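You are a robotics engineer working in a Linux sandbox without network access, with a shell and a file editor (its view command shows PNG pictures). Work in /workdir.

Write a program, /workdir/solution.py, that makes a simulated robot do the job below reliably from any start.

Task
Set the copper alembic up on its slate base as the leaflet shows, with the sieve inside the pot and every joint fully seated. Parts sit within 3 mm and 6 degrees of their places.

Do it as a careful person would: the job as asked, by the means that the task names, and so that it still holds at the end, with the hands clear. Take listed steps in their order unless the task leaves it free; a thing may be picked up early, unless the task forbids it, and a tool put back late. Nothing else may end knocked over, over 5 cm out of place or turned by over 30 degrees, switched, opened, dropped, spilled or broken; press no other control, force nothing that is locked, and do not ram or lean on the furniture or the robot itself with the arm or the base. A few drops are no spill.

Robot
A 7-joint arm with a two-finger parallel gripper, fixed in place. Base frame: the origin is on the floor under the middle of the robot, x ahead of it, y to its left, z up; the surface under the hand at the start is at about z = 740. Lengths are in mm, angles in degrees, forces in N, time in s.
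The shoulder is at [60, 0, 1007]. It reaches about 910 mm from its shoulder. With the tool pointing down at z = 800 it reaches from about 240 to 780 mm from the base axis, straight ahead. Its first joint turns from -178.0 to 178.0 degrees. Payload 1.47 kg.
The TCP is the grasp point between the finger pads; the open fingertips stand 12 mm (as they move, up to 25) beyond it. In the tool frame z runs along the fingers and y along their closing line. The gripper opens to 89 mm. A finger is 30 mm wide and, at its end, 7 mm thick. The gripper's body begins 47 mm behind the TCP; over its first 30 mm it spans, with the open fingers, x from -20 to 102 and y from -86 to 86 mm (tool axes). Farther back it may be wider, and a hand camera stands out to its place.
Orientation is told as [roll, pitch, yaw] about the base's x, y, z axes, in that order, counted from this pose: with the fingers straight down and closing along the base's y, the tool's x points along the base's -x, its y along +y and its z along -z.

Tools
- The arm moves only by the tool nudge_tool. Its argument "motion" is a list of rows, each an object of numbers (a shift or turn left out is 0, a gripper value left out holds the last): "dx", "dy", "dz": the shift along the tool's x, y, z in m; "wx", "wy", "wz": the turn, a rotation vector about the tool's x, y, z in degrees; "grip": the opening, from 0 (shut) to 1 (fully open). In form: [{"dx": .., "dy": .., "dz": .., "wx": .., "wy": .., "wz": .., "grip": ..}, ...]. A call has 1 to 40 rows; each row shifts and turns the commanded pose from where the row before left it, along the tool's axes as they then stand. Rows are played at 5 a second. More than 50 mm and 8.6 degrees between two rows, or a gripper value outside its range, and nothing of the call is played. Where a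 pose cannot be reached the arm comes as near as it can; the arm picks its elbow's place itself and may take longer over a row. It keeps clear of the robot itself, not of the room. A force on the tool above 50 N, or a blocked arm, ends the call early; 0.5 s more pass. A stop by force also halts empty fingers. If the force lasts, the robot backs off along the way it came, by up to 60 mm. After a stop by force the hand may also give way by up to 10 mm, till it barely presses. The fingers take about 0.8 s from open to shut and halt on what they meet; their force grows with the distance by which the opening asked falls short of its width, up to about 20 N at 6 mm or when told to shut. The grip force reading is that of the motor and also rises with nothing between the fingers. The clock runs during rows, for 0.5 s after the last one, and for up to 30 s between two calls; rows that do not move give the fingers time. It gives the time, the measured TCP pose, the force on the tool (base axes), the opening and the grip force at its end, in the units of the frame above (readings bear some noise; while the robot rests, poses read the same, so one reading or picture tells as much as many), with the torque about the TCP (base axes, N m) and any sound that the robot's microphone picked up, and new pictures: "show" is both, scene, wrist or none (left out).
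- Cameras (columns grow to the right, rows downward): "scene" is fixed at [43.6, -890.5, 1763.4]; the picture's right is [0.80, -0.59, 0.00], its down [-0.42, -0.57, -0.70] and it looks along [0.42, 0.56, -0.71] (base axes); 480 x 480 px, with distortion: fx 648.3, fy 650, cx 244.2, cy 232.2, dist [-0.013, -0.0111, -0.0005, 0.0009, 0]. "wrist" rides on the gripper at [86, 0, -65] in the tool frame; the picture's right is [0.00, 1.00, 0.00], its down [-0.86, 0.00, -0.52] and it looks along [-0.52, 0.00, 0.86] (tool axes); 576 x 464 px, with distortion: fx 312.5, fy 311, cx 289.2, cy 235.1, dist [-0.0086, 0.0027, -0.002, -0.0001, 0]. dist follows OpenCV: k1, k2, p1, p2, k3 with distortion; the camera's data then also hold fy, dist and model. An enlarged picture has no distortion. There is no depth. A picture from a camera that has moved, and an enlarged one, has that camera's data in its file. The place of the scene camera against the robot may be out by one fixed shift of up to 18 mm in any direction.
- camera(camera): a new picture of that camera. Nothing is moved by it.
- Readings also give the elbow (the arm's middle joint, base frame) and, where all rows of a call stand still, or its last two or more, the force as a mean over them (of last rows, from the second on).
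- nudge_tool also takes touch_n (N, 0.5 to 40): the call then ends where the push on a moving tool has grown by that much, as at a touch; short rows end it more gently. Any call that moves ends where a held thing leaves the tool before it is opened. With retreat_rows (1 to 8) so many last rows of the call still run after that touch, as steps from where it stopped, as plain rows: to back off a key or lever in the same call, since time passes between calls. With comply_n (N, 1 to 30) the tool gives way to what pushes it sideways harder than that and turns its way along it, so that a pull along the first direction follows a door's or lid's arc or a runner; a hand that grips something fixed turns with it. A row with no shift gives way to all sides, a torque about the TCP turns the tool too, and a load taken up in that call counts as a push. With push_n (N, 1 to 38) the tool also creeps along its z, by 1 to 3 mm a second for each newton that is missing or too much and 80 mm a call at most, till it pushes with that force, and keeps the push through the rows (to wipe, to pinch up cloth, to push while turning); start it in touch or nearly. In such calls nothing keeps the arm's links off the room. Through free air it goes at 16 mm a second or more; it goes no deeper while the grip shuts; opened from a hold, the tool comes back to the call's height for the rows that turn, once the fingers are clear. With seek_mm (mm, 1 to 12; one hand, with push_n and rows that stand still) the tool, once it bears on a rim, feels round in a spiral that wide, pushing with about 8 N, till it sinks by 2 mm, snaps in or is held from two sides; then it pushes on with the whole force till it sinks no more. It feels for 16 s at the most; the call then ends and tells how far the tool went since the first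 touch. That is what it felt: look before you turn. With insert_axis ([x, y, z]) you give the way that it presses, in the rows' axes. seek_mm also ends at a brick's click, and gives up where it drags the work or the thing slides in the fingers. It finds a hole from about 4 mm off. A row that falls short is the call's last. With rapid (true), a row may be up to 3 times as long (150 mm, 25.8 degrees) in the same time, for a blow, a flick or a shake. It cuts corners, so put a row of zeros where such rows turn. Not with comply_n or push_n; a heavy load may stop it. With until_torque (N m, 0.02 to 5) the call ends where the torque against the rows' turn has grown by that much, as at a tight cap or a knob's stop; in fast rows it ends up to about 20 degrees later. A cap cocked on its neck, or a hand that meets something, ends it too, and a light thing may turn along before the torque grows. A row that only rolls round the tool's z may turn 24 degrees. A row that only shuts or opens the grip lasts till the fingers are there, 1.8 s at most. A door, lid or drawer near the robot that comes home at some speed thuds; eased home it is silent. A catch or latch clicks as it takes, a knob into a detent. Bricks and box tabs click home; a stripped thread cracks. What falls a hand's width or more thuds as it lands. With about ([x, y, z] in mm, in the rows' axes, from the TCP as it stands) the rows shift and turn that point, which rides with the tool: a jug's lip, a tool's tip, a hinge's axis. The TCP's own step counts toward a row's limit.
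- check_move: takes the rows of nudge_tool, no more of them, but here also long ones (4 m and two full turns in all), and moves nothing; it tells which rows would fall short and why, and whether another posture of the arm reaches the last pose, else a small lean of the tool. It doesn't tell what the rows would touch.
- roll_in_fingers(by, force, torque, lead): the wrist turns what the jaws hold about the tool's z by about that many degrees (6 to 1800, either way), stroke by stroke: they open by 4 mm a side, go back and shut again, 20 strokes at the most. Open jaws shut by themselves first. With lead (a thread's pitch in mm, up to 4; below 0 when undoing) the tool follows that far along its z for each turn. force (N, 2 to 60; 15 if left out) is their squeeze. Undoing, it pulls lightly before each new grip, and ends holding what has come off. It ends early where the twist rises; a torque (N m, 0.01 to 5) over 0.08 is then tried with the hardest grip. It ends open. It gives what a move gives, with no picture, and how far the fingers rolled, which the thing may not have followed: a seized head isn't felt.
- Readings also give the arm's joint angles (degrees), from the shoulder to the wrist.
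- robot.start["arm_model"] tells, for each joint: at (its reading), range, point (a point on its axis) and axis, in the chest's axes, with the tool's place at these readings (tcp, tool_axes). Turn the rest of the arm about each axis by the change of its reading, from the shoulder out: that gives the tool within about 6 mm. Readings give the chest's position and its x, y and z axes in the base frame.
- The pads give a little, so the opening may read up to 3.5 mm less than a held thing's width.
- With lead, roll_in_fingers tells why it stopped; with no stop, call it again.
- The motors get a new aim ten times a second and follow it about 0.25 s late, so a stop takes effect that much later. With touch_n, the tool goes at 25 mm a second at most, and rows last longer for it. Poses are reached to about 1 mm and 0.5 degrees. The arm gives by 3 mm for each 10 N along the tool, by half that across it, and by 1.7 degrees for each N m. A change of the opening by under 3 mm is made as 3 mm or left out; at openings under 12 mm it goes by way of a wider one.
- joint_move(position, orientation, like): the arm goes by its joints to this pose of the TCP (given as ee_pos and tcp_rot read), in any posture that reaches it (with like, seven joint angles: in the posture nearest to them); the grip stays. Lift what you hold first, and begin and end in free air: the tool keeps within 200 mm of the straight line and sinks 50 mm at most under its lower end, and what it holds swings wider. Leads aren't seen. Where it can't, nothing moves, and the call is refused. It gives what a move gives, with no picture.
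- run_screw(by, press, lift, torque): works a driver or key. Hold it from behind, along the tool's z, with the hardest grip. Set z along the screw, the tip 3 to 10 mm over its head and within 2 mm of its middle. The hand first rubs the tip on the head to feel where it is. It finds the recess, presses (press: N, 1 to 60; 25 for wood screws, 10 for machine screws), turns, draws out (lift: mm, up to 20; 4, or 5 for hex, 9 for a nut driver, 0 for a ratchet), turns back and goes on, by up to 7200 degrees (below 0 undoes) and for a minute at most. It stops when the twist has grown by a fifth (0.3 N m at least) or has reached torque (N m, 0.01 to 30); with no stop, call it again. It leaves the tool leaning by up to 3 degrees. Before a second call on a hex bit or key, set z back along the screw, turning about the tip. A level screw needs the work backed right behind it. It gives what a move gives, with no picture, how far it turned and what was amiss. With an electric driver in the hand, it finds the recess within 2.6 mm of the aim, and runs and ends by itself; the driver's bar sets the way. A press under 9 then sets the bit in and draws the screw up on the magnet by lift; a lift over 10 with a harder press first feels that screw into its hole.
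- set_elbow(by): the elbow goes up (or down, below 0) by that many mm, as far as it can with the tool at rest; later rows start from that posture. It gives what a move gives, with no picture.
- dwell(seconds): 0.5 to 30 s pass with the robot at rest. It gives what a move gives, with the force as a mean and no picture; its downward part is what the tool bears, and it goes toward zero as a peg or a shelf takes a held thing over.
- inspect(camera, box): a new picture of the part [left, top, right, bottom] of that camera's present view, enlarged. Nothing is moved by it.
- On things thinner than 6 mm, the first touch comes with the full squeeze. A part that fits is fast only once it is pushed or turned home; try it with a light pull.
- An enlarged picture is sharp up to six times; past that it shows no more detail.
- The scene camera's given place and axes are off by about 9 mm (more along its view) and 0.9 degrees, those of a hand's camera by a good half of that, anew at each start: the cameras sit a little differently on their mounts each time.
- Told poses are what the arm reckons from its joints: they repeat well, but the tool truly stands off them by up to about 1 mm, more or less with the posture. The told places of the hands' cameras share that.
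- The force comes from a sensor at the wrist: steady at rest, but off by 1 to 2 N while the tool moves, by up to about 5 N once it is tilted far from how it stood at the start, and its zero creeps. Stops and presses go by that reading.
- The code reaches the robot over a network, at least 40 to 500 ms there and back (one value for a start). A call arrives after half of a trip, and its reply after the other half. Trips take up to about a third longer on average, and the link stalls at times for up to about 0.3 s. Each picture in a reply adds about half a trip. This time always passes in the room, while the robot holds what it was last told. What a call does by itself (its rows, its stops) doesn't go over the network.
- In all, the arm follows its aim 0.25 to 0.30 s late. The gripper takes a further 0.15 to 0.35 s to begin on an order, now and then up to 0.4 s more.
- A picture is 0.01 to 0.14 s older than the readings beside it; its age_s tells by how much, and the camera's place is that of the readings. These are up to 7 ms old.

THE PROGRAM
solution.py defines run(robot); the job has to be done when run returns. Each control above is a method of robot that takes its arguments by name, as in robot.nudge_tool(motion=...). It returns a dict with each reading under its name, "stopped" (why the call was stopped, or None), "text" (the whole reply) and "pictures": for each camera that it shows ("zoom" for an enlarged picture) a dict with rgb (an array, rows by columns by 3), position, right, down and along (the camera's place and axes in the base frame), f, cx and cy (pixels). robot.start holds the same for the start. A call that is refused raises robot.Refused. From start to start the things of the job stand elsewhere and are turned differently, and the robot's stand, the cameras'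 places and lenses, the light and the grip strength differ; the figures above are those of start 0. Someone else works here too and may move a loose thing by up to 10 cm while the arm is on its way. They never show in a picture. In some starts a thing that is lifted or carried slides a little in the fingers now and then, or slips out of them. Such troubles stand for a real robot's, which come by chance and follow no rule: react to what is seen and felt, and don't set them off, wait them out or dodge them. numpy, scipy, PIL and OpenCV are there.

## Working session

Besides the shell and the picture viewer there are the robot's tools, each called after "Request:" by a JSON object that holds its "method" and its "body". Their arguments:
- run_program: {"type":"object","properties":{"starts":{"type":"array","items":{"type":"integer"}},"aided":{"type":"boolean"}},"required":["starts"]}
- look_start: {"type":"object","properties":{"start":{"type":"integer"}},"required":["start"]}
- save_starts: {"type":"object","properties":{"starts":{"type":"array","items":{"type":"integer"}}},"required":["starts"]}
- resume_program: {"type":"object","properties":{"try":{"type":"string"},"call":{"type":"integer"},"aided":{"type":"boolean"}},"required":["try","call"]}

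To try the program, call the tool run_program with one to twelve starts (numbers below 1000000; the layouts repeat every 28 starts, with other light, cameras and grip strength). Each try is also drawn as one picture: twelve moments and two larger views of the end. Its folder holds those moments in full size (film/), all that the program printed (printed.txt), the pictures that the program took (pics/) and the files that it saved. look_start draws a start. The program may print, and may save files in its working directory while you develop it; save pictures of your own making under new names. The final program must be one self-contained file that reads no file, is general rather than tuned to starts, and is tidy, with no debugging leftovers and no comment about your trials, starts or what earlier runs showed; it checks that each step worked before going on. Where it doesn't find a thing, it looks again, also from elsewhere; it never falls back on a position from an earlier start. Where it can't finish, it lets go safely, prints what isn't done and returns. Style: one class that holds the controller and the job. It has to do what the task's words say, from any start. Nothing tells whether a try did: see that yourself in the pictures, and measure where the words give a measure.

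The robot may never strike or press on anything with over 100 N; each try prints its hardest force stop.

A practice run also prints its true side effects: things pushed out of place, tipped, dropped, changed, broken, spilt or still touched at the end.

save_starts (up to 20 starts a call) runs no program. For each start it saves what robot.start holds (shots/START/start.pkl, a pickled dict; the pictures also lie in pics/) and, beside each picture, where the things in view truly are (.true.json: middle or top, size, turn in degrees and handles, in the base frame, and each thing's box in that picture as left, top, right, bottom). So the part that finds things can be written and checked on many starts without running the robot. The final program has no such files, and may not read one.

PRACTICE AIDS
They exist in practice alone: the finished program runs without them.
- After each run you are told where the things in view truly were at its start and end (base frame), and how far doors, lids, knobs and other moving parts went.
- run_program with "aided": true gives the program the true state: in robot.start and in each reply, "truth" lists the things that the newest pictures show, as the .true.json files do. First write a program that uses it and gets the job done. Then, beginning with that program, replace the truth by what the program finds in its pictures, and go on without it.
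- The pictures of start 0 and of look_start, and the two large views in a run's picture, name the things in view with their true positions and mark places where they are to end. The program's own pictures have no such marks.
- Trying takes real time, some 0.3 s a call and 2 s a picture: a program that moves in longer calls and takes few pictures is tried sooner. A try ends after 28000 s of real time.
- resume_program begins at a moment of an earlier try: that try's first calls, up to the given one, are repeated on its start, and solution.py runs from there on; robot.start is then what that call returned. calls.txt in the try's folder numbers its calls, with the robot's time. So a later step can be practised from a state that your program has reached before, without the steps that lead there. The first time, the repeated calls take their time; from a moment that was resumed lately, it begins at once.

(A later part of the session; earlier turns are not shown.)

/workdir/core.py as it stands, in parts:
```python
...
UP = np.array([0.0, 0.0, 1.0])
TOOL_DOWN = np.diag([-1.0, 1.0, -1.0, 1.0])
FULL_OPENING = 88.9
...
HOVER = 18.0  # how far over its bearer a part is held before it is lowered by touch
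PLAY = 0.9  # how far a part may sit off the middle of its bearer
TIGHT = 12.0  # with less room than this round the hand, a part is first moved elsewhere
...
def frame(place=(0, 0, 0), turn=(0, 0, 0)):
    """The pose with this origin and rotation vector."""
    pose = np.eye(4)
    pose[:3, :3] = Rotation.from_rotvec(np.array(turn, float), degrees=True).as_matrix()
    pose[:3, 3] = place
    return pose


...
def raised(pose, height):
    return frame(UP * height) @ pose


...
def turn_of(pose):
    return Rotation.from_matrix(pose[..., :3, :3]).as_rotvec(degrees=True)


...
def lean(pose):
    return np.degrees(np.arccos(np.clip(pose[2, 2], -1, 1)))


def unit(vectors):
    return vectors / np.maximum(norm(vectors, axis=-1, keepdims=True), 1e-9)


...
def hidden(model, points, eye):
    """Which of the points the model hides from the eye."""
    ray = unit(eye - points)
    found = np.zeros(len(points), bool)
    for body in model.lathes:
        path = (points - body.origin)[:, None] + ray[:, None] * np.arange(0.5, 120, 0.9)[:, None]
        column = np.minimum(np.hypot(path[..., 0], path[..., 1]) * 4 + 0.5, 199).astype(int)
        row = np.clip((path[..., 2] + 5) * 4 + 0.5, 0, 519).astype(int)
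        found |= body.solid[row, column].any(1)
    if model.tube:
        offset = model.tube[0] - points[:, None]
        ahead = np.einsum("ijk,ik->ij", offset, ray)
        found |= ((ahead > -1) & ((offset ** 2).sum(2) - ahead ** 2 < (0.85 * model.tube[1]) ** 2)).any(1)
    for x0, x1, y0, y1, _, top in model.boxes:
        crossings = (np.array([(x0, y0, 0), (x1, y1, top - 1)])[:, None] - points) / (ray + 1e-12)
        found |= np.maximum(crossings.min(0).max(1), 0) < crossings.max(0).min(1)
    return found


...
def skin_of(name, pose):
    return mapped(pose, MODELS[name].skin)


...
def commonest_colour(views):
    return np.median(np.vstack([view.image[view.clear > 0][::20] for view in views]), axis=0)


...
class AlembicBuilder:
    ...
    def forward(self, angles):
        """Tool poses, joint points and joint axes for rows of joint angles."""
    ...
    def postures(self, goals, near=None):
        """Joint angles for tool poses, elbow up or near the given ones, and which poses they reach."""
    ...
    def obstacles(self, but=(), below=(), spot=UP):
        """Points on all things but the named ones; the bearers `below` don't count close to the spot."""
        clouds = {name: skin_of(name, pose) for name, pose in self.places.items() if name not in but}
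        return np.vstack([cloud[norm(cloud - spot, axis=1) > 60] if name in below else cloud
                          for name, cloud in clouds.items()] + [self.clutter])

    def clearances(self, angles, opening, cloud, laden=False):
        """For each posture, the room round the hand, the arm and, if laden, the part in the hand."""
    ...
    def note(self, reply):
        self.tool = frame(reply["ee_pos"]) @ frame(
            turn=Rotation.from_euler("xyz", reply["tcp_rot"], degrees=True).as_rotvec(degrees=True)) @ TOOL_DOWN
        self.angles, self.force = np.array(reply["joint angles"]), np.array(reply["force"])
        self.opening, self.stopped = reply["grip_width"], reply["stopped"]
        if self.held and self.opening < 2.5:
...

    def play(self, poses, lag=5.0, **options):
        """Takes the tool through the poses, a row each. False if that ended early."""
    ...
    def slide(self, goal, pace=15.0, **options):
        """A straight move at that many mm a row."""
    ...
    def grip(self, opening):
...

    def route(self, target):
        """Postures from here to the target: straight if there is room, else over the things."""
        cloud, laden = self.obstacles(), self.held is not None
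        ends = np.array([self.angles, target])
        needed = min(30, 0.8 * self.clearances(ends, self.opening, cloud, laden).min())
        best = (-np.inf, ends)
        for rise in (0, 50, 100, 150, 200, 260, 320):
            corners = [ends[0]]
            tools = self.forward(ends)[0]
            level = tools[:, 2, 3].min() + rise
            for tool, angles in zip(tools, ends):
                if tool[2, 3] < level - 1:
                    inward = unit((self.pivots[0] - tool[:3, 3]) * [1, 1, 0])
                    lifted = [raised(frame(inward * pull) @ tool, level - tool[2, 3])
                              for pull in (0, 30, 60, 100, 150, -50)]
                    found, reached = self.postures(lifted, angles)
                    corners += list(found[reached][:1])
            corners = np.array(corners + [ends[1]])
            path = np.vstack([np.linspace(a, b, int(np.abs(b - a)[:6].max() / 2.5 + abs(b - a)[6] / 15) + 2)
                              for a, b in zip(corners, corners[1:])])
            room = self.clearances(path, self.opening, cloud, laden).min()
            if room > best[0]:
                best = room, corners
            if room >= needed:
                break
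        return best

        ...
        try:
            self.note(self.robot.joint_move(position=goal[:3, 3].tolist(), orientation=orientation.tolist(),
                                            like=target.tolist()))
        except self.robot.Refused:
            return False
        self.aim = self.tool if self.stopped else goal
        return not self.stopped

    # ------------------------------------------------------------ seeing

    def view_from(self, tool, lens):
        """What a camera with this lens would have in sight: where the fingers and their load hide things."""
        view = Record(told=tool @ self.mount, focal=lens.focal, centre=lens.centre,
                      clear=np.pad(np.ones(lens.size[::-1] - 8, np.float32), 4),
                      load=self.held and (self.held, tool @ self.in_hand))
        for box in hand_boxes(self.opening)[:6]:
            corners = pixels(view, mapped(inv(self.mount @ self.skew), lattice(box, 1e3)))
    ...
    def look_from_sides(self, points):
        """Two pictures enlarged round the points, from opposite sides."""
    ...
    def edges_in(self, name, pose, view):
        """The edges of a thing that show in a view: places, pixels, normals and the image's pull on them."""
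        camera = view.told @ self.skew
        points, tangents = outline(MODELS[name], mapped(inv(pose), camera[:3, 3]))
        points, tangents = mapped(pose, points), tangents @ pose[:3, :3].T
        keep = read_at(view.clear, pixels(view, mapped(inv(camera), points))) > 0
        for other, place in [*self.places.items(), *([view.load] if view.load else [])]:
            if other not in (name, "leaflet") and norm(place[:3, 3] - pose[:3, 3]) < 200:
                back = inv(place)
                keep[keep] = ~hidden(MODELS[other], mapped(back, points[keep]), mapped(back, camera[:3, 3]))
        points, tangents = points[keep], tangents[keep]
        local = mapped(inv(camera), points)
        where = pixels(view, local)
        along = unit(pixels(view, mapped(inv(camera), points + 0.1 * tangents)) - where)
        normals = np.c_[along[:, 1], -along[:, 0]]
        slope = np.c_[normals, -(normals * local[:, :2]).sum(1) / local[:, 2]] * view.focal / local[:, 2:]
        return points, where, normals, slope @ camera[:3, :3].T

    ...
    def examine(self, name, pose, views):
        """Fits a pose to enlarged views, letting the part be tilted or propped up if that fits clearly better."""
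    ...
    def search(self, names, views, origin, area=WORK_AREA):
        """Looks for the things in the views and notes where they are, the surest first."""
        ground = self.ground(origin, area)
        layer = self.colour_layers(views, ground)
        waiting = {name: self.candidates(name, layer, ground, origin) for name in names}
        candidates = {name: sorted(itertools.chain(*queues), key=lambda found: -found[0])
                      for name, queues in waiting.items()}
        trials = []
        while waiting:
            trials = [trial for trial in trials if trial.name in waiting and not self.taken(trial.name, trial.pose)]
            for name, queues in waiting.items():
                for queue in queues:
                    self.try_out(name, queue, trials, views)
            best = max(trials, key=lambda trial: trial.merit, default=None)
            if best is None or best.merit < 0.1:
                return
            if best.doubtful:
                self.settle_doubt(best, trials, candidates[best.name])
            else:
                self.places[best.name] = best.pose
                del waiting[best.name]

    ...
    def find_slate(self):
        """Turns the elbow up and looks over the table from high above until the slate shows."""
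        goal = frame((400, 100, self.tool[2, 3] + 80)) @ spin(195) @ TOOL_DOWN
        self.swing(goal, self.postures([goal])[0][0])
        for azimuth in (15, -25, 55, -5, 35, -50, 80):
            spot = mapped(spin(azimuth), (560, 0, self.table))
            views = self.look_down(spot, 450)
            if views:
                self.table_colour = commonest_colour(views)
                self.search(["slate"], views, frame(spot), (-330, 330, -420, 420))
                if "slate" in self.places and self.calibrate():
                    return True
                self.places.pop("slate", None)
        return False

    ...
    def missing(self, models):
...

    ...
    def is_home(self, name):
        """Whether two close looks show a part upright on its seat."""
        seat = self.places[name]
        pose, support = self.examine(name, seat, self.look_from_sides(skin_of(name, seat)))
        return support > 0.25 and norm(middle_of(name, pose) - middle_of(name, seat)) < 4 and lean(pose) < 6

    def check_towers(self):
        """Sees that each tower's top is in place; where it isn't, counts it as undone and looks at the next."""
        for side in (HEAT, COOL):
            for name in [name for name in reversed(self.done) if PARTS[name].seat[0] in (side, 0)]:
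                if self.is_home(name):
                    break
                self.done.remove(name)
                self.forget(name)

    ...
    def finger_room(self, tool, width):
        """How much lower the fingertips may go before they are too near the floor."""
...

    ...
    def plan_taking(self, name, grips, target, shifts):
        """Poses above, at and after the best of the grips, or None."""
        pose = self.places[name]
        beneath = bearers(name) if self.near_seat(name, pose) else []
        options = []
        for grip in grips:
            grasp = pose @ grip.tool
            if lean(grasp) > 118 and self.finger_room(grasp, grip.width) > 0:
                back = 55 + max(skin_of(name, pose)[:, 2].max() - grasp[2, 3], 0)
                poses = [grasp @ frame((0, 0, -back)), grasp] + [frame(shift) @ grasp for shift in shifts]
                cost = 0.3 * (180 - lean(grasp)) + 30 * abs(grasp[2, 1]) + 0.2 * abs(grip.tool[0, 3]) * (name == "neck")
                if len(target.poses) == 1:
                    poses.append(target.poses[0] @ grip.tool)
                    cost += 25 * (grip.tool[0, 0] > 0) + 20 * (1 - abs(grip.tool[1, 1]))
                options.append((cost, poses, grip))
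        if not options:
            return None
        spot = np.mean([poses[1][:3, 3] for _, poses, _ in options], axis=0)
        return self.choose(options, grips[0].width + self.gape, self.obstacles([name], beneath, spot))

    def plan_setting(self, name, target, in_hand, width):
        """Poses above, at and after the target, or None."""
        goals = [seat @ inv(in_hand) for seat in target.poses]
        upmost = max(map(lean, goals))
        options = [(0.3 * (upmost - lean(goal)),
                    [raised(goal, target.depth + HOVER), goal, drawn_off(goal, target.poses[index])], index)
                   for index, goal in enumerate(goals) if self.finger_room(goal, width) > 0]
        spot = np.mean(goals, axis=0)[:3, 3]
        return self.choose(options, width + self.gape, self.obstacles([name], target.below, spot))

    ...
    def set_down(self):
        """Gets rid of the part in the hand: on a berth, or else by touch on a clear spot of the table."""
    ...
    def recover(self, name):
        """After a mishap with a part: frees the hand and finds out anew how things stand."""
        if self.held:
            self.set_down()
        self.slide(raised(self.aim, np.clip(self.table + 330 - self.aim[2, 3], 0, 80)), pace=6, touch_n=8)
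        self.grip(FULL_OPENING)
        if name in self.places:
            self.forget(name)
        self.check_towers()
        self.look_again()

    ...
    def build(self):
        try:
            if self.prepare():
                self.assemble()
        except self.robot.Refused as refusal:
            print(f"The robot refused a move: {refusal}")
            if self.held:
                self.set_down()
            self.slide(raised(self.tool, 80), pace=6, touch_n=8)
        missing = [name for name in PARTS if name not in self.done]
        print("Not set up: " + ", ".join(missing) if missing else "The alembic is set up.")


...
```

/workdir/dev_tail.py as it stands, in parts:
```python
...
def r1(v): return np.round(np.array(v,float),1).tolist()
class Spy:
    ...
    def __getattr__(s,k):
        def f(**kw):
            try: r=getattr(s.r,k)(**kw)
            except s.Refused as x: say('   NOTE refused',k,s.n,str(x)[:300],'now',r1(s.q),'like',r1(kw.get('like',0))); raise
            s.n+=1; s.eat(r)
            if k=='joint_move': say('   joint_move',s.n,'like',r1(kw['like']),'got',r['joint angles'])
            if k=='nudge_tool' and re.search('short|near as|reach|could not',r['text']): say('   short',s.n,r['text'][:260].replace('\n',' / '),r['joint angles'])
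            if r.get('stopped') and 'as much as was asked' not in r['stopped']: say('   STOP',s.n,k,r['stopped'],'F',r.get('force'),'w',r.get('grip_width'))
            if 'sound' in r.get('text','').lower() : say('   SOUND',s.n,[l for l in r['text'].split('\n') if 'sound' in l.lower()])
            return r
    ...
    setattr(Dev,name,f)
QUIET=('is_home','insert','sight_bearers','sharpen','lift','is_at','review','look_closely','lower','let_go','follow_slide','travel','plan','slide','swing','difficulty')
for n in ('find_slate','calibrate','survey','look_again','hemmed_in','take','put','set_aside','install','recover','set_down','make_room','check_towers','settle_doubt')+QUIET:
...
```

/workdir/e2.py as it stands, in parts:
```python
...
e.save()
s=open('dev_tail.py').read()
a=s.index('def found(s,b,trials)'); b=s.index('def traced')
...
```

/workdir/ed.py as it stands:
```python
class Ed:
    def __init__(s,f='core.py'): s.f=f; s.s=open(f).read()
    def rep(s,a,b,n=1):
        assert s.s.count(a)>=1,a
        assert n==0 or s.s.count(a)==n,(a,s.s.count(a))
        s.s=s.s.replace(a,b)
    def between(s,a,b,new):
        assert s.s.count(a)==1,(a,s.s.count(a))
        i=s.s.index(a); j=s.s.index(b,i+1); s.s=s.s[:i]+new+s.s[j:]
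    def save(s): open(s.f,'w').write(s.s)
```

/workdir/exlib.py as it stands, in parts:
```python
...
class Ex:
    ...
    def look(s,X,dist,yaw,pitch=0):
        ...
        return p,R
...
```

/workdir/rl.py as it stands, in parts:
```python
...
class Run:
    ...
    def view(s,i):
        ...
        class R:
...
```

View /workdir/tmp/m.png

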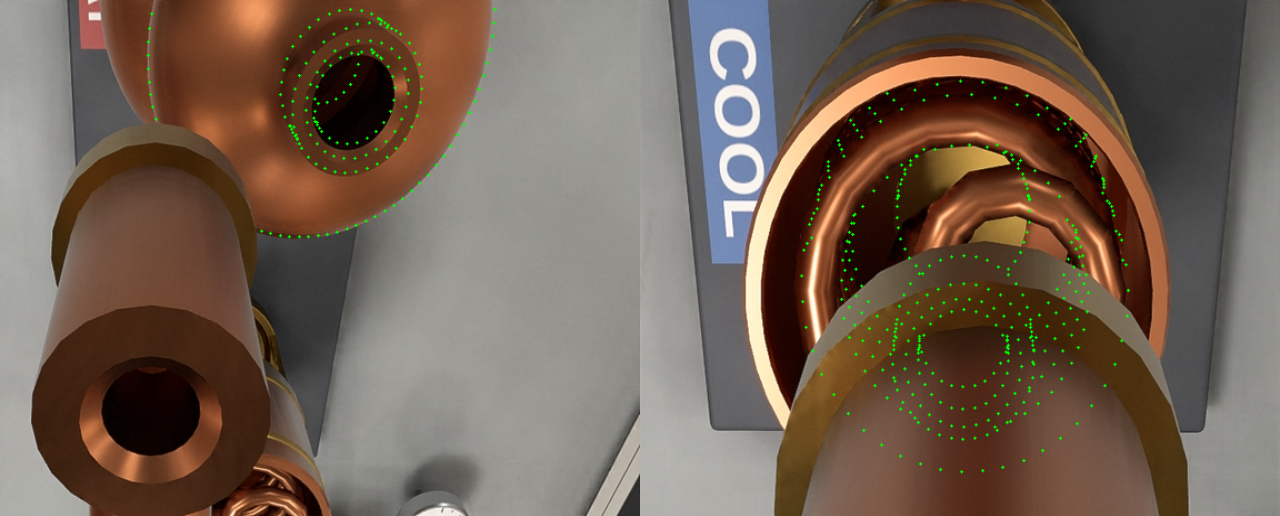

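```bash
cd /workdir && cp core.py tmp/core_v11.py && cat > e12.py <<'E'
from ed import Ed
e=Ed()
s=open('core.py').read()
# occlusion by the load
e.rep('''        path = (points - body.origin)[:, None] + ray[:, None] * np.arange(0.5, 120, 0.9)[:, None]
''','''        ahead = ((body.origin + UP * body.corner[:, 1].mean() - points) * ray).sum(1, keepdims=True)
        start = points - body.origin + ray * np.maximum(ahead - 60, 0)
        path = start[:, None] + ray[:, None] * np.arange(0.5, 120, 0.9)[:, None]
''')
e.rep('''        for other, place in [*self.places.items(), *([view.load] if view.load else [])]:
            if other not in (name, "leaflet") and norm(place[:3, 3] - pose[:3, 3]) < 200:
''','''        near = [(other, place) for other, place in self.places.items() if norm((place - pose)[:3, 3]) < 200]
        for other, place in near + [view.load] * bool(view.load):
            if other not in (name, "leaflet"):
''')
# travel
a=s.index('    def route(self, target):'); b=s.index('    # ------------------------------------------------------------ seeing')
e.rep(s[a:b],'''    def overhead(self, angles, level):
        """The posture near the given one that has the tool raised to the level, drawn in if need be; or None."""
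        tool = self.forward([angles])[0][0]
        if tool[2, 3] > level - 1:
            return angles
        inward = unit((self.pivots[0] - tool[:3, 3]) * [1, 1, 0])
        lifted = [raised(frame(inward * pull) @ tool, level - tool[2, 3]) for pull in (0, 30, 60, 100, 150, -50)]
        found, reached = self.postures(lifted, angles)
        return found[reached][0] if reached.any() else None

    def room_along(self, corners):
        """The least room on the way from posture to posture."""
        path = np.vstack([np.linspace(a, b, int(np.abs(b - a)[:6].max() / 2.5 + abs(b - a)[6] / 15) + 2)
                          for a, b in zip(corners, corners[1:])])
        return self.clearances(path, self.opening, self.obstacles(), self.held is not None).min()

    def route(self, target):
        """Postures from here to the target, straight if there is room, else over the things; and that room."""
        ends = np.array([self.angles, target])
        needed = min(30, 0.8 * min(self.room_along([end, end]) for end in ends))
        lowest, best = self.forward(ends)[0][:, 2, 3].min(), (ends, -np.inf)
        for rise in (0, 50, 100, 150, 200, 260, 320):
            tops = [self.overhead(end, lowest + rise) for end in ends]
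            corners = [ends[0], *(top for top, end in zip(tops, ends) if top is not None and any(top != end)), ends[1]]
            best = max(best, (corners, self.room_along(corners)), key=lambda way: way[1])
            if best[1] >= needed:
                break
        return best

    def follow(self, first, last):
        """Takes the tool the way that it goes if the joints go straight from the first posture to the last."""
        probe = self.forward(np.linspace(first, last, 21))[0]
        steps = inv(probe[:-1]) @ probe[1:]
        count = int(max(norm(steps[:, :3, 3], axis=1).max() / 1.4, norm(turn_of(steps), axis=1).max() / 0.26)) + 3
        shares = np.cumsum(np.minimum(np.minimum(np.arange(count), np.arange(count)[::-1]) + 1, 3))
        return self.play(self.forward(first + (shares / shares[-1])[:, None] * (last - first))[0], lag=12)

    def travel(self, goal, target):
        """Brings the tool to the goal and the arm into the target posture, clear of everything."""
        corners, room = self.route(target)
        if room < 1:
            return False
        arrived = all(self.follow(a, b) for a, b in zip(corners, corners[1:]))
        if not self.stopped and (not arrived or np.abs(self.angles - target).max() > 15):
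            usable = arrived and self.room_along([self.angles] * 2) >= min(room, 10)
            arrived = self.change_posture(goal, target, min(room, 10)) or usable
        return arrived and not self.stopped and self.slide(goal)

    def change_posture(self, goal, target, room):
        """Goes to the goal by the joints. A great change throws the hand about, so it is made high up."""
        if np.abs(self.angles - target)[[1, 3, 4, 5]].max() < 45 and self.room_along([self.angles, target]) > room / 2:
            return self.swing(goal, target)
        top = self.overhead(target, self.table + SWING_HEIGHT)
        if top is None or self.room_along([top, target]) < room / 2:
            return False
        self.slide(raised(self.aim, max(self.table + SWING_HEIGHT - self.aim[2, 3], 0)))
        high = not self.stopped and self.tool[2, 3] > self.table + 0.8 * SWING_HEIGHT
        return high and self.swing(self.forward([top])[0][0], top) and self.follow(top, target)

    def swing(self, goal, target):
        """A move by the joints into the posture nearest to the target."""
        orientation = Rotation.from_matrix((goal @ TOOL_DOWN)[:3, :3]).as_euler("xyz", degrees=True)
        try:
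            self.note(self.robot.joint_move(position=goal[:3, 3].tolist(), orientation=orientation.tolist(),
                                            like=target.tolist()))
        except self.robot.Refused:
            return False
        self.aim = self.tool if self.stopped else goal
        return not self.stopped

    def withdraw(self):
        """Raises the hand by touch till it has room, and opens it."""
        for _ in range(3):
            self.slide(raised(self.aim, np.clip(self.table + SWING_HEIGHT - self.aim[2, 3], 0, 80)), pace=6, touch_n=8)
            if self.room_along([self.angles] * 2) > 15:
                break
        self.grip(FULL_OPENING)

''')
e.rep('''PLAY = 0.9''','''SWING_HEIGHT = 350.0  # how far over the table the tool is when the arm changes its posture much
PLAY = 0.9''')
e.rep('''        self.slide(raised(self.aim, np.clip(self.table + 330 - self.aim[2, 3], 0, 80)), pace=6, touch_n=8)
        self.grip(FULL_OPENING)
        if name in self.places:''','''        self.withdraw()
        if name in self.places:''')
e.rep('''        except self.robot.Refused as refusal:
            print(f"The robot refused a move: {refusal}")
            if self.held:
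                self.set_down()
            self.slide(raised(self.tool, 80), pace=6, touch_n=8)
''','''        except self.robot.Refused as refusal:
            print(f"The robot refused a move: {refusal}")
            self.aim = self.tool
            if self.held:
                self.set_down()
            self.withdraw()
''')
# no pictures
e.rep('''        """Looks for the things in the views and notes where they are, the surest first."""
''','''        """Looks for the things in the views and notes where they are, the surest first."""
        if not views:
            return
''')
e.rep('''        self.table_colour = commonest_colour(views)
        self.search(self.missing(["rest", "leaflet"])''','''        if not views:
            return
        self.table_colour = commonest_colour(views)
        self.search(self.missing(["rest", "leaflet"])''')
e.rep('''        """Whether two close looks show a part upright on its seat."""
        seat = self.places[name]
        pose, support = self.examine(name, seat, self.look_from_sides(skin_of(name, seat)))
''','''        """Whether two close looks show a part upright on its seat; None if the arm can't get to look."""
        seat = self.places[name]
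        views = self.look_from_sides(skin_of(name, seat))
        if not views:
            return None
        pose, support = self.examine(name, seat, views)
''')
e.rep('''                if self.is_home(name):
                    break
''','''                if self.is_home(name) in (True, None):
                    break
''')
# neck grips, fingertips
e.rep('''                cost = 0.3 * (180 - lean(grasp)) + 30 * abs(grasp[2, 1]) + 0.2 * abs(grip.tool[0, 3]) * (name == "neck")
''','''                cost = 0.3 * (180 - lean(grasp)) + 30 * abs(grasp[2, 1])
                if name == "neck":  # held far from its middle, and worst by a collar, it twists out of the fingers
                    cost += 0.2 * abs(grip.tool[0, 3]) + 8 * (grip.width - 10)
''')
e.rep('''if self.finger_room(goal, width) > 0]
        spot''','''if self.finger_room(goal, width) > -3 * bool(self.held)]
        spot''')
e.save()
s=open('dev_tail.py').read()
s=s.replace("""            try: r=getattr(s.r,k)(**kw)""","""            was=s.q
            try: r=getattr(s.r,k)(**kw)""").replace("""'like',r1(kw['like']),'got',r['joint angles'])""","""'like',r1(kw['like']),'got',r['joint angles'],'from',was,'z',round(kw['position'][2]))""")
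s=s.replace("'slide','swing','difficulty')","'slide','swing','difficulty','change_posture')")
open('dev_tail.py','w').write(s)
E
python3 e12.py && python3 -m pyflakes core.py; awk 'length>120' core.py; sed -n '/def insert/,/def put/p' core.py | head -20
```

```text
    def insert(self, seat, target, angles):
        """Lowers the part in the hand onto the seat. True if it is felt to be home, else it is drawn out again."""
        if not self.travel(raised(seat @ inv(self.in_hand), target.depth + HOVER), angles) or not self.held:
            return False
        self.follow_slide()
        goal = seat @ inv(self.in_hand)
        if self.slide(raised(goal, target.depth + 5), pace=3, touch_n=5):
            self.settle(raised(goal, target.depth + 5))
            if -5 < self.lower(goal, 6 if target.on else 3) < target.joint / 2 and self.held:
                return True
        self.slide(raised(self.aim, goal[2, 3] + target.depth + HOVER + 5 - self.aim[2, 3]), pace=4)
        return False
    def put(self, name, where):
python3.13: No module named pyflakes
```

```bash
cd /workdir && python3 -m py_compile core.py && wc -l core.py && cat mk.sh && ls runs | tail -20 && ls tmp | head -80
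```

```text
1673 core.py
#!/bin/bash
# usage: mk.sh DROPMODE [statefile]
( cat core.py; echo; echo "CHEAT=${1:-0}; STATE='$( [ -n "$2" ] && cat $2 )'"; cat dev_tail.py ) > solution.py; python3 -m py_compile solution.py
028_start90
028_start91
028_start92
028_start93
028_start94
028_start95
029_start91
030_start88
031_start196
031_start197
031_start198
031_start199
031_start200
031_start201
031_start202
031_start203
031_start204
031_start205
031_start206
031_start207
a.png
a.txt
b.png
b.txt
b1.txt
b2.txt
c16.png
c20.png
c27.png
cal.pkl
cands.pkl
core_side.py
core_v1.py
core_v10.py
core_v11.py
core_v2.py
core_v3.py
core_v4.py
core_v5.py
core_v6.py
core_v7.py
core_v8.py
core_v9.py
dv.py
dv2.py
dv3.py
dv4.py
e1.py
m.png
m2.png
mem.py
p1.txt
p2.txt
skew16.pkl
skew20.pkl
skew27.pkl
sl1.pkl
sl2.pkl
sl3.pkl
state.txt
x.py
```

```bash
cd /workdir && sed -n 1,420p core.py
```

```text
"""Sets the copper alembic up on its slate base, in the order of the leaflet.

Every part is found by laying its known outline over pictures of the hand camera, whose mount is
first measured on the slate. Lengths are in mm, angles in degrees, poses are 4 x 4 matrices.
"""
import collections
import functools
import itertools
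from types import SimpleNamespace as Record

import cv2
import numpy as np
from numpy.linalg import inv, norm
from scipy import ndimage
from scipy.spatial import cKDTree
from scipy.spatial.transform import Rotation

UP = np.array([0.0, 0.0, 1.0])
TOOL_DOWN = np.diag([-1.0, 1.0, -1.0, 1.0])
FULL_OPENING = 88.9
TABLE_HEIGHT = 740.0
GAPE, NARROW_GAPE = 14.0, 8.0  # how much wider than a part the fingers open
LIFT = 45.0  # how far a part is lifted straight up
HOVER = 18.0  # how far over its bearer a part is held before it is lowered by touch
SWING_HEIGHT = 350.0  # how far over the table the tool is when the arm changes its posture much
PLAY = 0.9  # how far a part may sit off the middle of its bearer
TIGHT = 12.0  # with less room than this round the hand, a part is first moved elsewhere
SEEN = 0.3  # with this share of its edges in an enlarged picture, a thing is there
CELL = 3.0  # the grid on which things are searched for
TRIES = 10  # how often a part is tried
PITCHES = (0, 12, -12, 24, -24, 36, -36, 48, -48, 60, -60, 75, -75, 90, -90, 102, -102, 115, -115)


# ---------------------------------------------------------------- geometry

def frame(place=(0, 0, 0), turn=(0, 0, 0)):
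    """The pose with this origin and rotation vector."""
    pose = np.eye(4)
    pose[:3, :3] = Rotation.from_rotvec(np.array(turn, float), degrees=True).as_matrix()
    pose[:3, 3] = place
    return pose


def spin(angle):
    return frame(turn=(0, 0, angle))


def tilt(pitch, roll=0):
    return frame(turn=(roll, pitch, 0))


def raised(pose, height):
    return frame(UP * height) @ pose


def mapped(pose, points):
    return np.asarray(points, float) @ pose[:3, :3].T + pose[:3, 3]


def turn_of(pose):
    return Rotation.from_matrix(pose[..., :3, :3]).as_rotvec(degrees=True)


def bearing(vector):
    return np.degrees(np.arctan2(vector[..., 1], vector[..., 0]))


def lean(pose):
    return np.degrees(np.arccos(np.clip(pose[2, 2], -1, 1)))


def unit(vectors):
    return vectors / np.maximum(norm(vectors, axis=-1, keepdims=True), 1e-9)


def circle(radius, height, count=10, x=0.0):
    angle = np.arange(count) * 2 * np.pi / count
    return np.c_[x + radius * np.cos(angle), radius * np.sin(angle), np.full(count, height)]


def lattice(box, step):
    """Points that fill the box (x0, x1, y0, y1, z0, z1) at about this spacing."""
    axes = [np.linspace(a, b, int(np.ceil((b - a) / step)) + 1) for a, b in zip(box[::2], box[1::2])]
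    return np.stack(np.meshgrid(*axes), -1).reshape(-1, 3)


def box_distance(points, box):
    beyond = np.maximum(np.array(box[::2]) - points, points - np.array(box[1::2]))
    return norm(np.maximum(beyond, 0), axis=-1) + np.minimum(beyond.max(-1), 0)


# ---------------------------------------------------------------- shapes

def lathe(section, x=0.0):
    """A round body from its closed (radius, height) section: up the outside, down the inside."""
    corner = np.array(section, float)
    side = np.roll(corner, -1, 0) - corner
    normal = unit(np.c_[side[:, 1], -side[:, 0]])
    walls = [np.r_[a + d * (k + 0.5) / n, m]
             for a, d, m in zip(corner, side, normal) if abs(m[0]) > 0.3 and a[0] > 0
             for n in [round(norm(d) / 2)] for k in range(n)]
    solid = np.zeros((520, 200), np.uint8)
    cv2.fillPoly(solid, [np.round((corner + [0, 5]) * 64).astype(np.int32)], 1, shift=4)
    return Record(origin=np.array([x, 0, 0]), corner=corner, normal=normal,
                  walls=np.reshape(walls, (-1, 4)), solid=cv2.erode(solid, np.ones((5, 5), np.uint8)))


def rectangle(x0, x1, y0, y1, z):
    corners = [(x0, y0, z), (x1, y0, z), (x1, y1, z), (x0, y1, z)]
    return list(zip(corners, corners[1:] + corners[:1]))


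def shape(lathes=(), tube=None, lines=(), boxes=(), colours=(), **facts):
    """A thing's model: round bodies, a bent tube, straight edges, the tops of blocks and coloured spots."""
    skin = [lattice(box, 8) for box in boxes]
    for body in lathes:
        rings = np.r_[body.corner, body.walls[::3, :2]]
        skin += [circle(r, z, max(3, int(r)), body.origin[0]) for r, z in rings]
    if tube:
        skin += [tube[0][::2] + tube[1] * offset for offset in np.r_[np.eye(3), -np.eye(3)]]
    skin = np.vstack(skin)
    skin = skin[np.unique(np.round(skin / 5), axis=0, return_index=True)[1]]
    bounds = np.c_[skin.min(0), skin.max(0)].ravel()
    return Record(lathes=lathes, tube=tube, lines=np.array(lines, float), boxes=boxes, colours=colours, skin=skin,
                  bounds=bounds, middle=(bounds[::2] + bounds[1::2]) / 2, height=bounds[5], **facts)


def lathe_outline(body, eye):
    """Points and tangents of the creases and silhouettes that face the eye."""
    points, tangents = [], []
    for (r, z), after, before in zip(body.corner, body.normal, np.roll(body.normal, 1, 0)):
        if r > 0:
            ring = circle(r, z, int(np.clip(4 * r, 24, 96)))
            out = ring[:, :2] / r
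            reach = out @ eye[:2] - r
            front = [n[0] * reach + n[1] * (eye[2] - z) > 0 for n in (before, after)]
            keep = (front[0] != front[1]) | (front[0] & (before @ after < 0.8))
            points.append(ring[keep])
            tangents.append(np.c_[-out[:, 1], out[:, 0], 0 * reach][keep])
    r, z, nr, nz = body.walls.T
    cosine = (nr * r + nz * (z - eye[2])) / (nr * max(norm(eye[:2]), 1e-6))
    keep = np.abs(cosine) < 0.95
    for side in (1, -1):
        angle = np.arctan2(eye[1], eye[0]) + side * np.arccos(cosine[keep])
        out = np.c_[np.cos(angle), np.sin(angle)]
        points.append(np.c_[r[keep, None] * out, z[keep]])
        tangents.append(np.c_[-nz[keep, None] * out, nr[keep]])
    return np.vstack(points), np.vstack(tangents)


def hidden(model, points, eye):
    """Which of the points the model hides from the eye."""
    ray = unit(eye - points)
    found = np.zeros(len(points), bool)
    for body in model.lathes:
        ahead = ((body.origin + UP * body.corner[:, 1].mean() - points) * ray).sum(1, keepdims=True)
        start = points - body.origin + ray * np.maximum(ahead - 60, 0)
        path = start[:, None] + ray[:, None] * np.arange(0.5, 120, 0.9)[:, None]
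        column = np.minimum(np.hypot(path[..., 0], path[..., 1]) * 4 + 0.5, 199).astype(int)
        row = np.clip((path[..., 2] + 5) * 4 + 0.5, 0, 519).astype(int)
        found |= body.solid[row, column].any(1)
    if model.tube:
        offset = model.tube[0] - points[:, None]
        ahead = np.einsum("ijk,ik->ij", offset, ray)
        found |= ((ahead > -1) & ((offset ** 2).sum(2) - ahead ** 2 < (0.85 * model.tube[1]) ** 2)).any(1)
    for x0, x1, y0, y1, _, top in model.boxes:
        crossings = (np.array([(x0, y0, 0), (x1, y1, top - 1)])[:, None] - points) / (ray + 1e-12)
        found |= np.maximum(crossings.min(0).max(1), 0) < crossings.max(0).min(1)
    return found


def outline(model, eye):
    """Points and tangents of all the edges of a model that the eye sees, in the model's frame."""
    pieces = []
    for body in model.lathes:
        points, tangents = lathe_outline(body, eye - body.origin)
        pieces.append((points + body.origin, tangents))
    if model.tube:
        line, radius = model.tube
        along = unit(np.gradient(line, axis=0))
        across = unit(np.cross(along, eye - line))
        pieces += [(line + side * radius * across, along) for side in (1, -1)]
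    for a, b in model.lines:
        share = np.linspace(0.05, 0.95, int(norm(b - a) / 4))[:, None]
        pieces.append((a + share * (b - a), unit(b - a) + 0 * share))
    points, tangents = (np.vstack(column) for column in zip(*pieces))
    keep = ~hidden(model, points, eye)
    return points[keep], tangents[keep]


def coil_line():
    turns = np.arange(0.2, 4.5, 0.022)
    angle = 2 * np.pi * turns + np.radians(160)
    return np.c_[20.2 * np.cos(angle), 20.2 * np.sin(angle), 38 + 10.5 * turns]


def neck_line():
    share = np.linspace(0.08, 1, 100)[:, None]
    weights = np.array([1, 3, 3, 1]) * share ** np.arange(4) * (1 - share) ** np.arange(4)[::-1]
    return weights @ [(-65, 0, 58.6), (-39.1, 0, 106), (65, 0, 55.9), (65, 0, 16)]


def ring(inner, outer, x):
    return lathe([(inner, 14), (outer, 14), (outer, 20), (inner, 20)], x)


HEAT, COOL = -65.0, 65.0
LEAFLET_SLOPE = frame(turn=(61.5, 0, 0))

# The slate's frame: x from the HEAT ring to the COOL ring, y away from the labels, z = 0 on the table.
FIXTURES = {
    "slate": shape(
        [ring(17.7, 25.8, HEAT), ring(15.7, 23.8, COOL)], lines=rectangle(-120, 120, -55, 55, 13.8),
        boxes=[(-120, 120, -55, 55, 14, 14)],
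        colours=[("red", lattice((-80, -50, -48, -40, 14, 14), 15)),
                 ("blue", lattice((50, 80, -48, -40, 14, 14), 15)),
                 ("brass", np.r_[circle(22, 22, 6, HEAT), circle(20, 22, 6, COOL)])]),
    "rest": shape(
        [lathe([(2.8, 24), (4, 24), (4, 30), (2.8, 30)], -40), lathe([(4.2, 24), (6, 24), (6, 30), (4.2, 30)], 35)],
        lines=rectangle(-85, 85, -25, 85, 30), boxes=[(-85, 85, -25, 85, 30, 30), (-85, -45, 40, 80, 30, 72)],
        colours=[("wood", lattice((-80, 80, -20, 80, 30, 30), 27)), ("copper", neck_line()[::12] + (0, 60, 21))]),
    "jar": shape(
        [lathe([(0, 0), (21, 0), (21, 30), (22.5, 30), (22.5, 40), (0, 40)])],
        colours=[("pale", circle(15, 40)), ("other", circle(17, 9)), ("edge", circle(22, 40, 16))]),
    "leaflet": shape(
        lines=mapped(LEAFLET_SLOPE, rectangle(-210, 210, 4, 300, 0) + rectangle(57, 195, 20, 84, 0)),
        boxes=[(-210, 210, y, y, 1.85 * y, 1.85 * y) for y in range(0, 144, 4)],
        colours=[("dark", mapped(LEAFLET_SLOPE, lattice((63, 189, 79, 79, 0, 0), 21))),
                 ("dark", mapped(LEAFLET_SLOPE, lattice((112, 140, 27, 41, 0, 0), 14))),
                 ("copper", mapped(LEAFLET_SLOPE, np.r_[circle(17, 0, 8, 88), circle(9, 0, 4, 163)] + (0, 52, 0))),
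                 ("copper", mapped(LEAFLET_SLOPE, [(-42, 50, 0), (-42, 72, 0), (-9, 53, 0)]))]),
}

# grips: how far down the fingers reach and the part's width there, the first being the one to fit it by;
# on: what bears it; seat: its origin in the slate's frame once it is home; depth: how far it is lowered into
# or over what is there already; joint: how much too high it stands if it rests on the rim of its bearer;
# tipped: leans from which it sinks toward upright when let go; fallen: its coloured spots when it lies.
PARTS = {
    "burner": shape(
        [lathe([(0, 0), (16, 0), (17, 1), (17, 19.5), (14, 23.5), (8, 25), (8, 30.6), (3, 32), (3, 34),
                (1.7, 34), (1.7, 37), (0, 37)])],
        colours=[("blue", circle(12, 15)), ("brass", circle(5, 31.5, 6)), ("edge", circle(16, 20))],
        fallen=[("blue", np.r_[circle(9, 8), circle(9, 16)]), ("edge", np.r_[circle(17, 1), circle(17, 19)])],
        grips=[(10.5, 34)], on=["slate"], seat=(HEAT, 0, 14), depth=8, joint=6, tipped=[30]),
    "receiver": shape(
        [lathe([(0, 0), (14, 0), (15, 1), (15, 24), (10.4, 31.5), (10.4, 38), (11, 38.5), (11, 40), (9.1, 40),
                (9.1, 31.5), (13.5, 23.5), (13.5, 2), (0, 2)])],
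        colours=[("amber", circle(8, 12)), ("edge", circle(10, 39))],
        grips=[(11, 30)], on=["slate"], seat=(COOL, 0, 14), depth=8, joint=6, tipped=[24]),
    "stove": shape(
        [lathe([(26.5, 0), (29.5, 0), (29.5, 10), (26.5, 10)]),
         lathe([(22.2, 44), (29.5, 44), (29.5, 52), (23.9, 52), (22.2, 50.3)])],
        colours=[("dark", circle(25.5, 51, 16)), ("edge", np.r_[circle(29.5, 51, 16), circle(21, 51)])],
        grips=[(32, 59)], on=["slate"], seat=(HEAT, 0, 14), depth=37, joint=6),
    "stand": shape(
        [lathe([(24.5, 0), (27.5, 0), (27.5, 10), (24.5, 10)]),
         lathe([(20.2, 58), (27.5, 58), (27.5, 66), (21.9, 66), (20.2, 64.3)])],
        colours=[("brass", circle(24, 65, 16)), ("edge", np.r_[circle(27.5, 65, 16), circle(20, 65)])],
        grips=[(46, 55)], on=["slate"], seat=(COOL, 0, 14), depth=40, joint=6),
    "pot": shape(
        [lathe([(0, 0), (21.5, 0), (21.5, 6), (27, 7), (33.3, 11.5), (38.8, 18.5), (41, 26), (40.7, 31), (39.4, 36.5),
                (36.4, 42), (31.3, 47.7), (24.2, 52.5), (24.2, 68), (22.7, 68), (21.2, 66.5), (21.2, 50), (0, 50)])],
        colours=[("copper", np.r_[circle(36, 38), circle(28, 49)]), ("edge", np.r_[circle(40.5, 29), circle(23, 68)])],
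        grips=[(54, 48.5)], on=["stove"], seat=(HEAT, 0, 59.3), depth=6, joint=6),
    "bucket": shape(
        [lathe([(4.2, 0), (19, 0), (19, 6), (29.3, 6), (29.4, 72), (27, 72), (27, 9), (7.3, 9),
                (4.2, 6)])],
        colours=[("copper", np.r_[circle(25, 68), circle(22, 30)]), ("edge", circle(28.5, 72, 16))],
        grips=[(44, 59)], on=["stand"], seat=(COOL, 0, 73.3), depth=6, joint=6),
    "sieve": shape(
        [lathe([(0, 0), (20.5, 0), (20.5, 2), (2.5, 2), (2.5, 20), (7, 20), (7, 31), (6, 32), (0, 32)])],
        colours=[("dotted", circle(14, 2)), ("edge", np.r_[circle(20, 2), circle(7, 32, 6)])],
        fallen=[("pale", circle(12, 0)), ("edge", circle(20, 1, 16)), ("edge", circle(7, 26, 4))],
        grips=[(21, 14)], on=["pot"], seat=(HEAT, 0, 112), depth=18, joint=10, tipped=[42]),
    "coil": shape(
        [lathe([(0, 0), (2.5, 0), (3.9, 2), (3.9, 26), (11, 26), (11, 29.5), (0, 29.5)]),
         lathe([(0, 95), (5, 95), (9, 98), (9, 112), (7.4, 112), (5.8, 110.4), (5.8, 101), (0, 101)])],
        tube=(coil_line(), 2.8),
        colours=[("copper", lattice((-12, 12, -12, 12, 45, 80), 24)),
                 ("brass", lattice((-3, 3, -3, 3, 101, 109), 8)), ("brass", lattice((0, 0, 0, 0, 6, 28), 7))],
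        grips=[(98, 18), (47, 46), (-6, 7.8)], on=["bucket"], seat=(COOL, 0, 57), depth=89, joint=20),
    "column": shape(
        [lathe([(18, 0), (20.5, 0), (20.5, 10), (24.2, 10), (24.2, 46), (22.7, 46), (21.2, 44.5),
                (21.2, 12), (18, 12)])],
        colours=[("copper", circle(21, 40, 16)), ("edge", circle(23.5, 46, 16))],
        grips=[(20, 48.5)], on=["pot"], seat=(HEAT, 0, 117.3), depth=25, joint=10),
    "dome": shape(
        [lathe([(0, 0), (20.5, 0), (20.5, 10), (24, 10), (27.3, 14), (29.3, 19), (29.6, 23), (28.3, 27.8), (24.8, 32.7),
                (18.7, 37.2), (12.2, 41.2), (9.1, 45), (9.1, 58), (7.2, 58), (5.7, 56.3), (5.7, 30), (0, 30)])],
        colours=[("copper", np.r_[circle(25, 29), circle(15, 39)]), ("edge", np.r_[circle(29, 23), circle(7, 58, 6)])],
        grips=[(45.5, 18.2)], on=["column"], seat=(HEAT, 0, 153.3), depth=10, joint=10, tipped=[21]),
    "neck": shape(
        [lathe([(0, 42), (5, 42), (5, 52), (8.5, 52), (8.5, 58), (7, 58), (7, 85), (4.7, 85), (3.2, 83.5),
                (3.2, 60), (0, 60)], HEAT),
         lathe([(0, 0), (5, 0), (5, 10), (8.5, 10), (8.5, 16), (0, 16)], COOL)],
        tube=(neck_line(), 5.0),
        colours=[("copper", neck_line()[::8]), ("copper", lattice((HEAT, HEAT, 0, 0, 64, 82), 9)),
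                 ("brass", np.array([(HEAT, 0, 46), (HEAT, 0, 55), (COOL, 0, 4), (COOL, 0, 13)]))],
        grips=[(60, 10)], on=["dome", "coil"], seat=(0, 0, 158.6), depth=9, joint=10),
    "thermometer": shape(
        [lathe([(0, 0), (1.5, 0), (2.5, 2), (2.5, 19), (6, 19), (6, 23), (16, 23), (17, 24), (17, 33), (16, 34),
                (15, 34), (14.9, 34.06), (14.8, 34), (0, 34)])],
        colours=[("white", circle(11, 34)), ("edge", circle(15.5, 34)), ("pale", circle(13, 9))],
        fallen=[("pale", circle(11, 28)), ("edge", np.r_[circle(17, 23), circle(17, 34)]),
                ("edge", lattice((0, 0, 0, 0, 2, 20), 4)), ("smooth", circle(13, 5))],
        grips=[(23.5, 34), (-13, 5)], on=["neck"], seat=(HEAT, 0, 225.3), depth=19, joint=10, tipped=[103]),
}
STEPS = [("burner", "receiver"), ("stove", "stand"), ("pot", "bucket"), ("sieve", "coil"), ("column",), ("dome",),
         ("neck",), ("thermometer",)]
MODELS = {**FIXTURES, **PARTS}
IN_REST = {"neck": frame((0, 60, 20.4)), "thermometer": frame((-40, 0, 13)), "coil": frame((35, 0, 4))}
# A fallen neck is stood up in stages. Lying face up it can go straight home. Lying face down it is first laid over
# the rest's edge, where the fingers get round it, and then hung in the rest by one end, swung round.
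NECK_FLAT = tilt(0, -98) @ spin(3)
NECK_OVER_EDGE = frame((6, 36.7, 45.2), (0, 0, -14)) @ tilt(0, 98) @ spin(-3)
NECK_HUNG = IN_REST["neck"] @ frame((HEAT, 0, 0), (0, 0, -130)) @ frame((-HEAT, 0, 0))
LARGE = ("slate", "rest", "leaflet")
ANGULAR = (*LARGE, "neck")
WORK_AREA = (-570, 420, -240, 360)


def set_on_table(name, turn):
    """The pose of a part that is turned so and touches the table at the origin."""
    pose = turn @ frame(-PARTS[name].middle)
    return raised(pose, -skin_of(name, pose)[:, 2].min())


def attitudes(name):
    """The ways in which a thing can stand or lie on the table, as poses over the origin."""
    model = MODELS[name]
    if name in FIXTURES:
        return [frame(-model.middle * (1, 1, 0))]
    if name == "coil":
        return [set_on_table(name, tilt(90))]
    section = np.vstack([body.corner for body in model.lathes])
    hull = cv2.approxPolyDP(cv2.convexHull(np.float32(np.r_[section, section * (-1, 1)])), 0.6, True)[:, 0]
    slants = [0] + [round(bearing(side)) for side in np.roll(hull, -1, 0) - hull
                    if bearing(side) > 50 and norm(side) > (8 if name == "thermometer" else 15)]
    return [set_on_table(name, tilt(slant)) for slant in slants]


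def headings(name, pose):
    """The turns about the vertical that make a thing look different."""
    if name not in ANGULAR and abs(pose[2, 2]) > 0.99:
        return [0]
    return range(0, 360, 10 if name in PARTS else 3)


def middle_of(name, pose):
    return mapped(pose, MODELS[name].middle)


def skin_of(name, pose):
    return mapped(pose, MODELS[name].skin)


def likelihood(name, pose):
    """A part is more likely to stand than to lie."""
    return 1.0 if lean(pose) < 20 or name == "coil" else 0.85


def alike(name, first, second):
    """Whether two poses of a thing are near enough for a fit to lead from one to the other."""
    change, middle = inv(first) @ second, MODELS[name].middle
    turn = norm(turn_of(change)) if name in ANGULAR else lean(change)
    return turn < 35 and norm(mapped(change, middle) - middle) < 15


def fingertip(opening):
    """How far the fingertips stand beyond the TCP: they swing on links."""
    return np.sqrt(55 ** 2 - (opening / 2 - 9) ** 2) - 30


def hold(height, width, yaw, pitch):
    """A grip, with the tool's pose in the part's frame. A positive pitch leans the camera upward."""
    side = 1 if pitch >= 0 else -1
    corner = frame((side * np.interp(abs(pitch), (0, 45, 90), (15, 0, -9)), 0, height), (0, pitch, 0))
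    return Record(tool=spin(yaw) @ corner @ TOOL_DOWN @ frame((15 * side, 0, -fingertip(width))), width=width)


def foot_hold(part, yaw, pitch):
    """A grip on the foot of a part that stands on its head."""
    foot = part.skin[part.skin[:, 2] < part.height / 2]
    grip = hold(part.height / 2, 2 * norm(foot[:, :2], axis=1).max(), yaw, pitch)
    grip.tool = frame(UP * part.height, (0, 180, 0)) @ grip.tool
    return grip


def neck_holds(pose, slant, points, directions, width):
    """Grips round the neck at these points that slant along it by so much and keep off the rest of it."""
    skin, holds = PARTS["neck"].skin, []
    for point, along in zip(points, directions):
        others = skin[norm(skin - point, axis=1) > 9 + width / 2]
        for way, roll in itertools.product((along, -along), range(-60, 61, 15)):
            axis = frame(point, (0, np.degrees(np.arctan2(way[0], way[2])), 0))
            yaw = bearing((pose @ axis)[2, :3]) + roll + 180 * (slant < 0)
            grip = hold(abs(slant) / 3 - 15, width, yaw, np.copysign(90 + abs(slant), slant))
            grip.tool = axis @ grip.tool
            local = mapped(inv(grip.tool), others)
            if min(box_distance(local, box).min() for box in hand_boxes(width + GAPE)) > 2.5:
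                holds.append(grip)
    return holds


def drawn_off(tool, seat):
    """Where the open hand goes from a part: up if that stands and no finger is under it, else back."""
    return raised(tool, 60) if lean(seat) < 20 and abs(tool[2, 1]) < 0.15 else tool @ frame((0, 0, -90))


def mouth(bearer, name):
    """Where a part goes into its bearer, in the bearer's frame."""
    if bearer == "rest":
        return IN_REST[name][:3, 3] * (1, 1, 0) + 30 * UP
    return np.array([PARTS[name].seat[0] * (bearer in ("slate", "neck")), 0, MODELS[bearer].height])


def bearers(name):
    """Everything that a part stands on once it is home."""
    return [below for first in getattr(MODELS[name], "on", ()) for below in (first, *bearers(first))]
```

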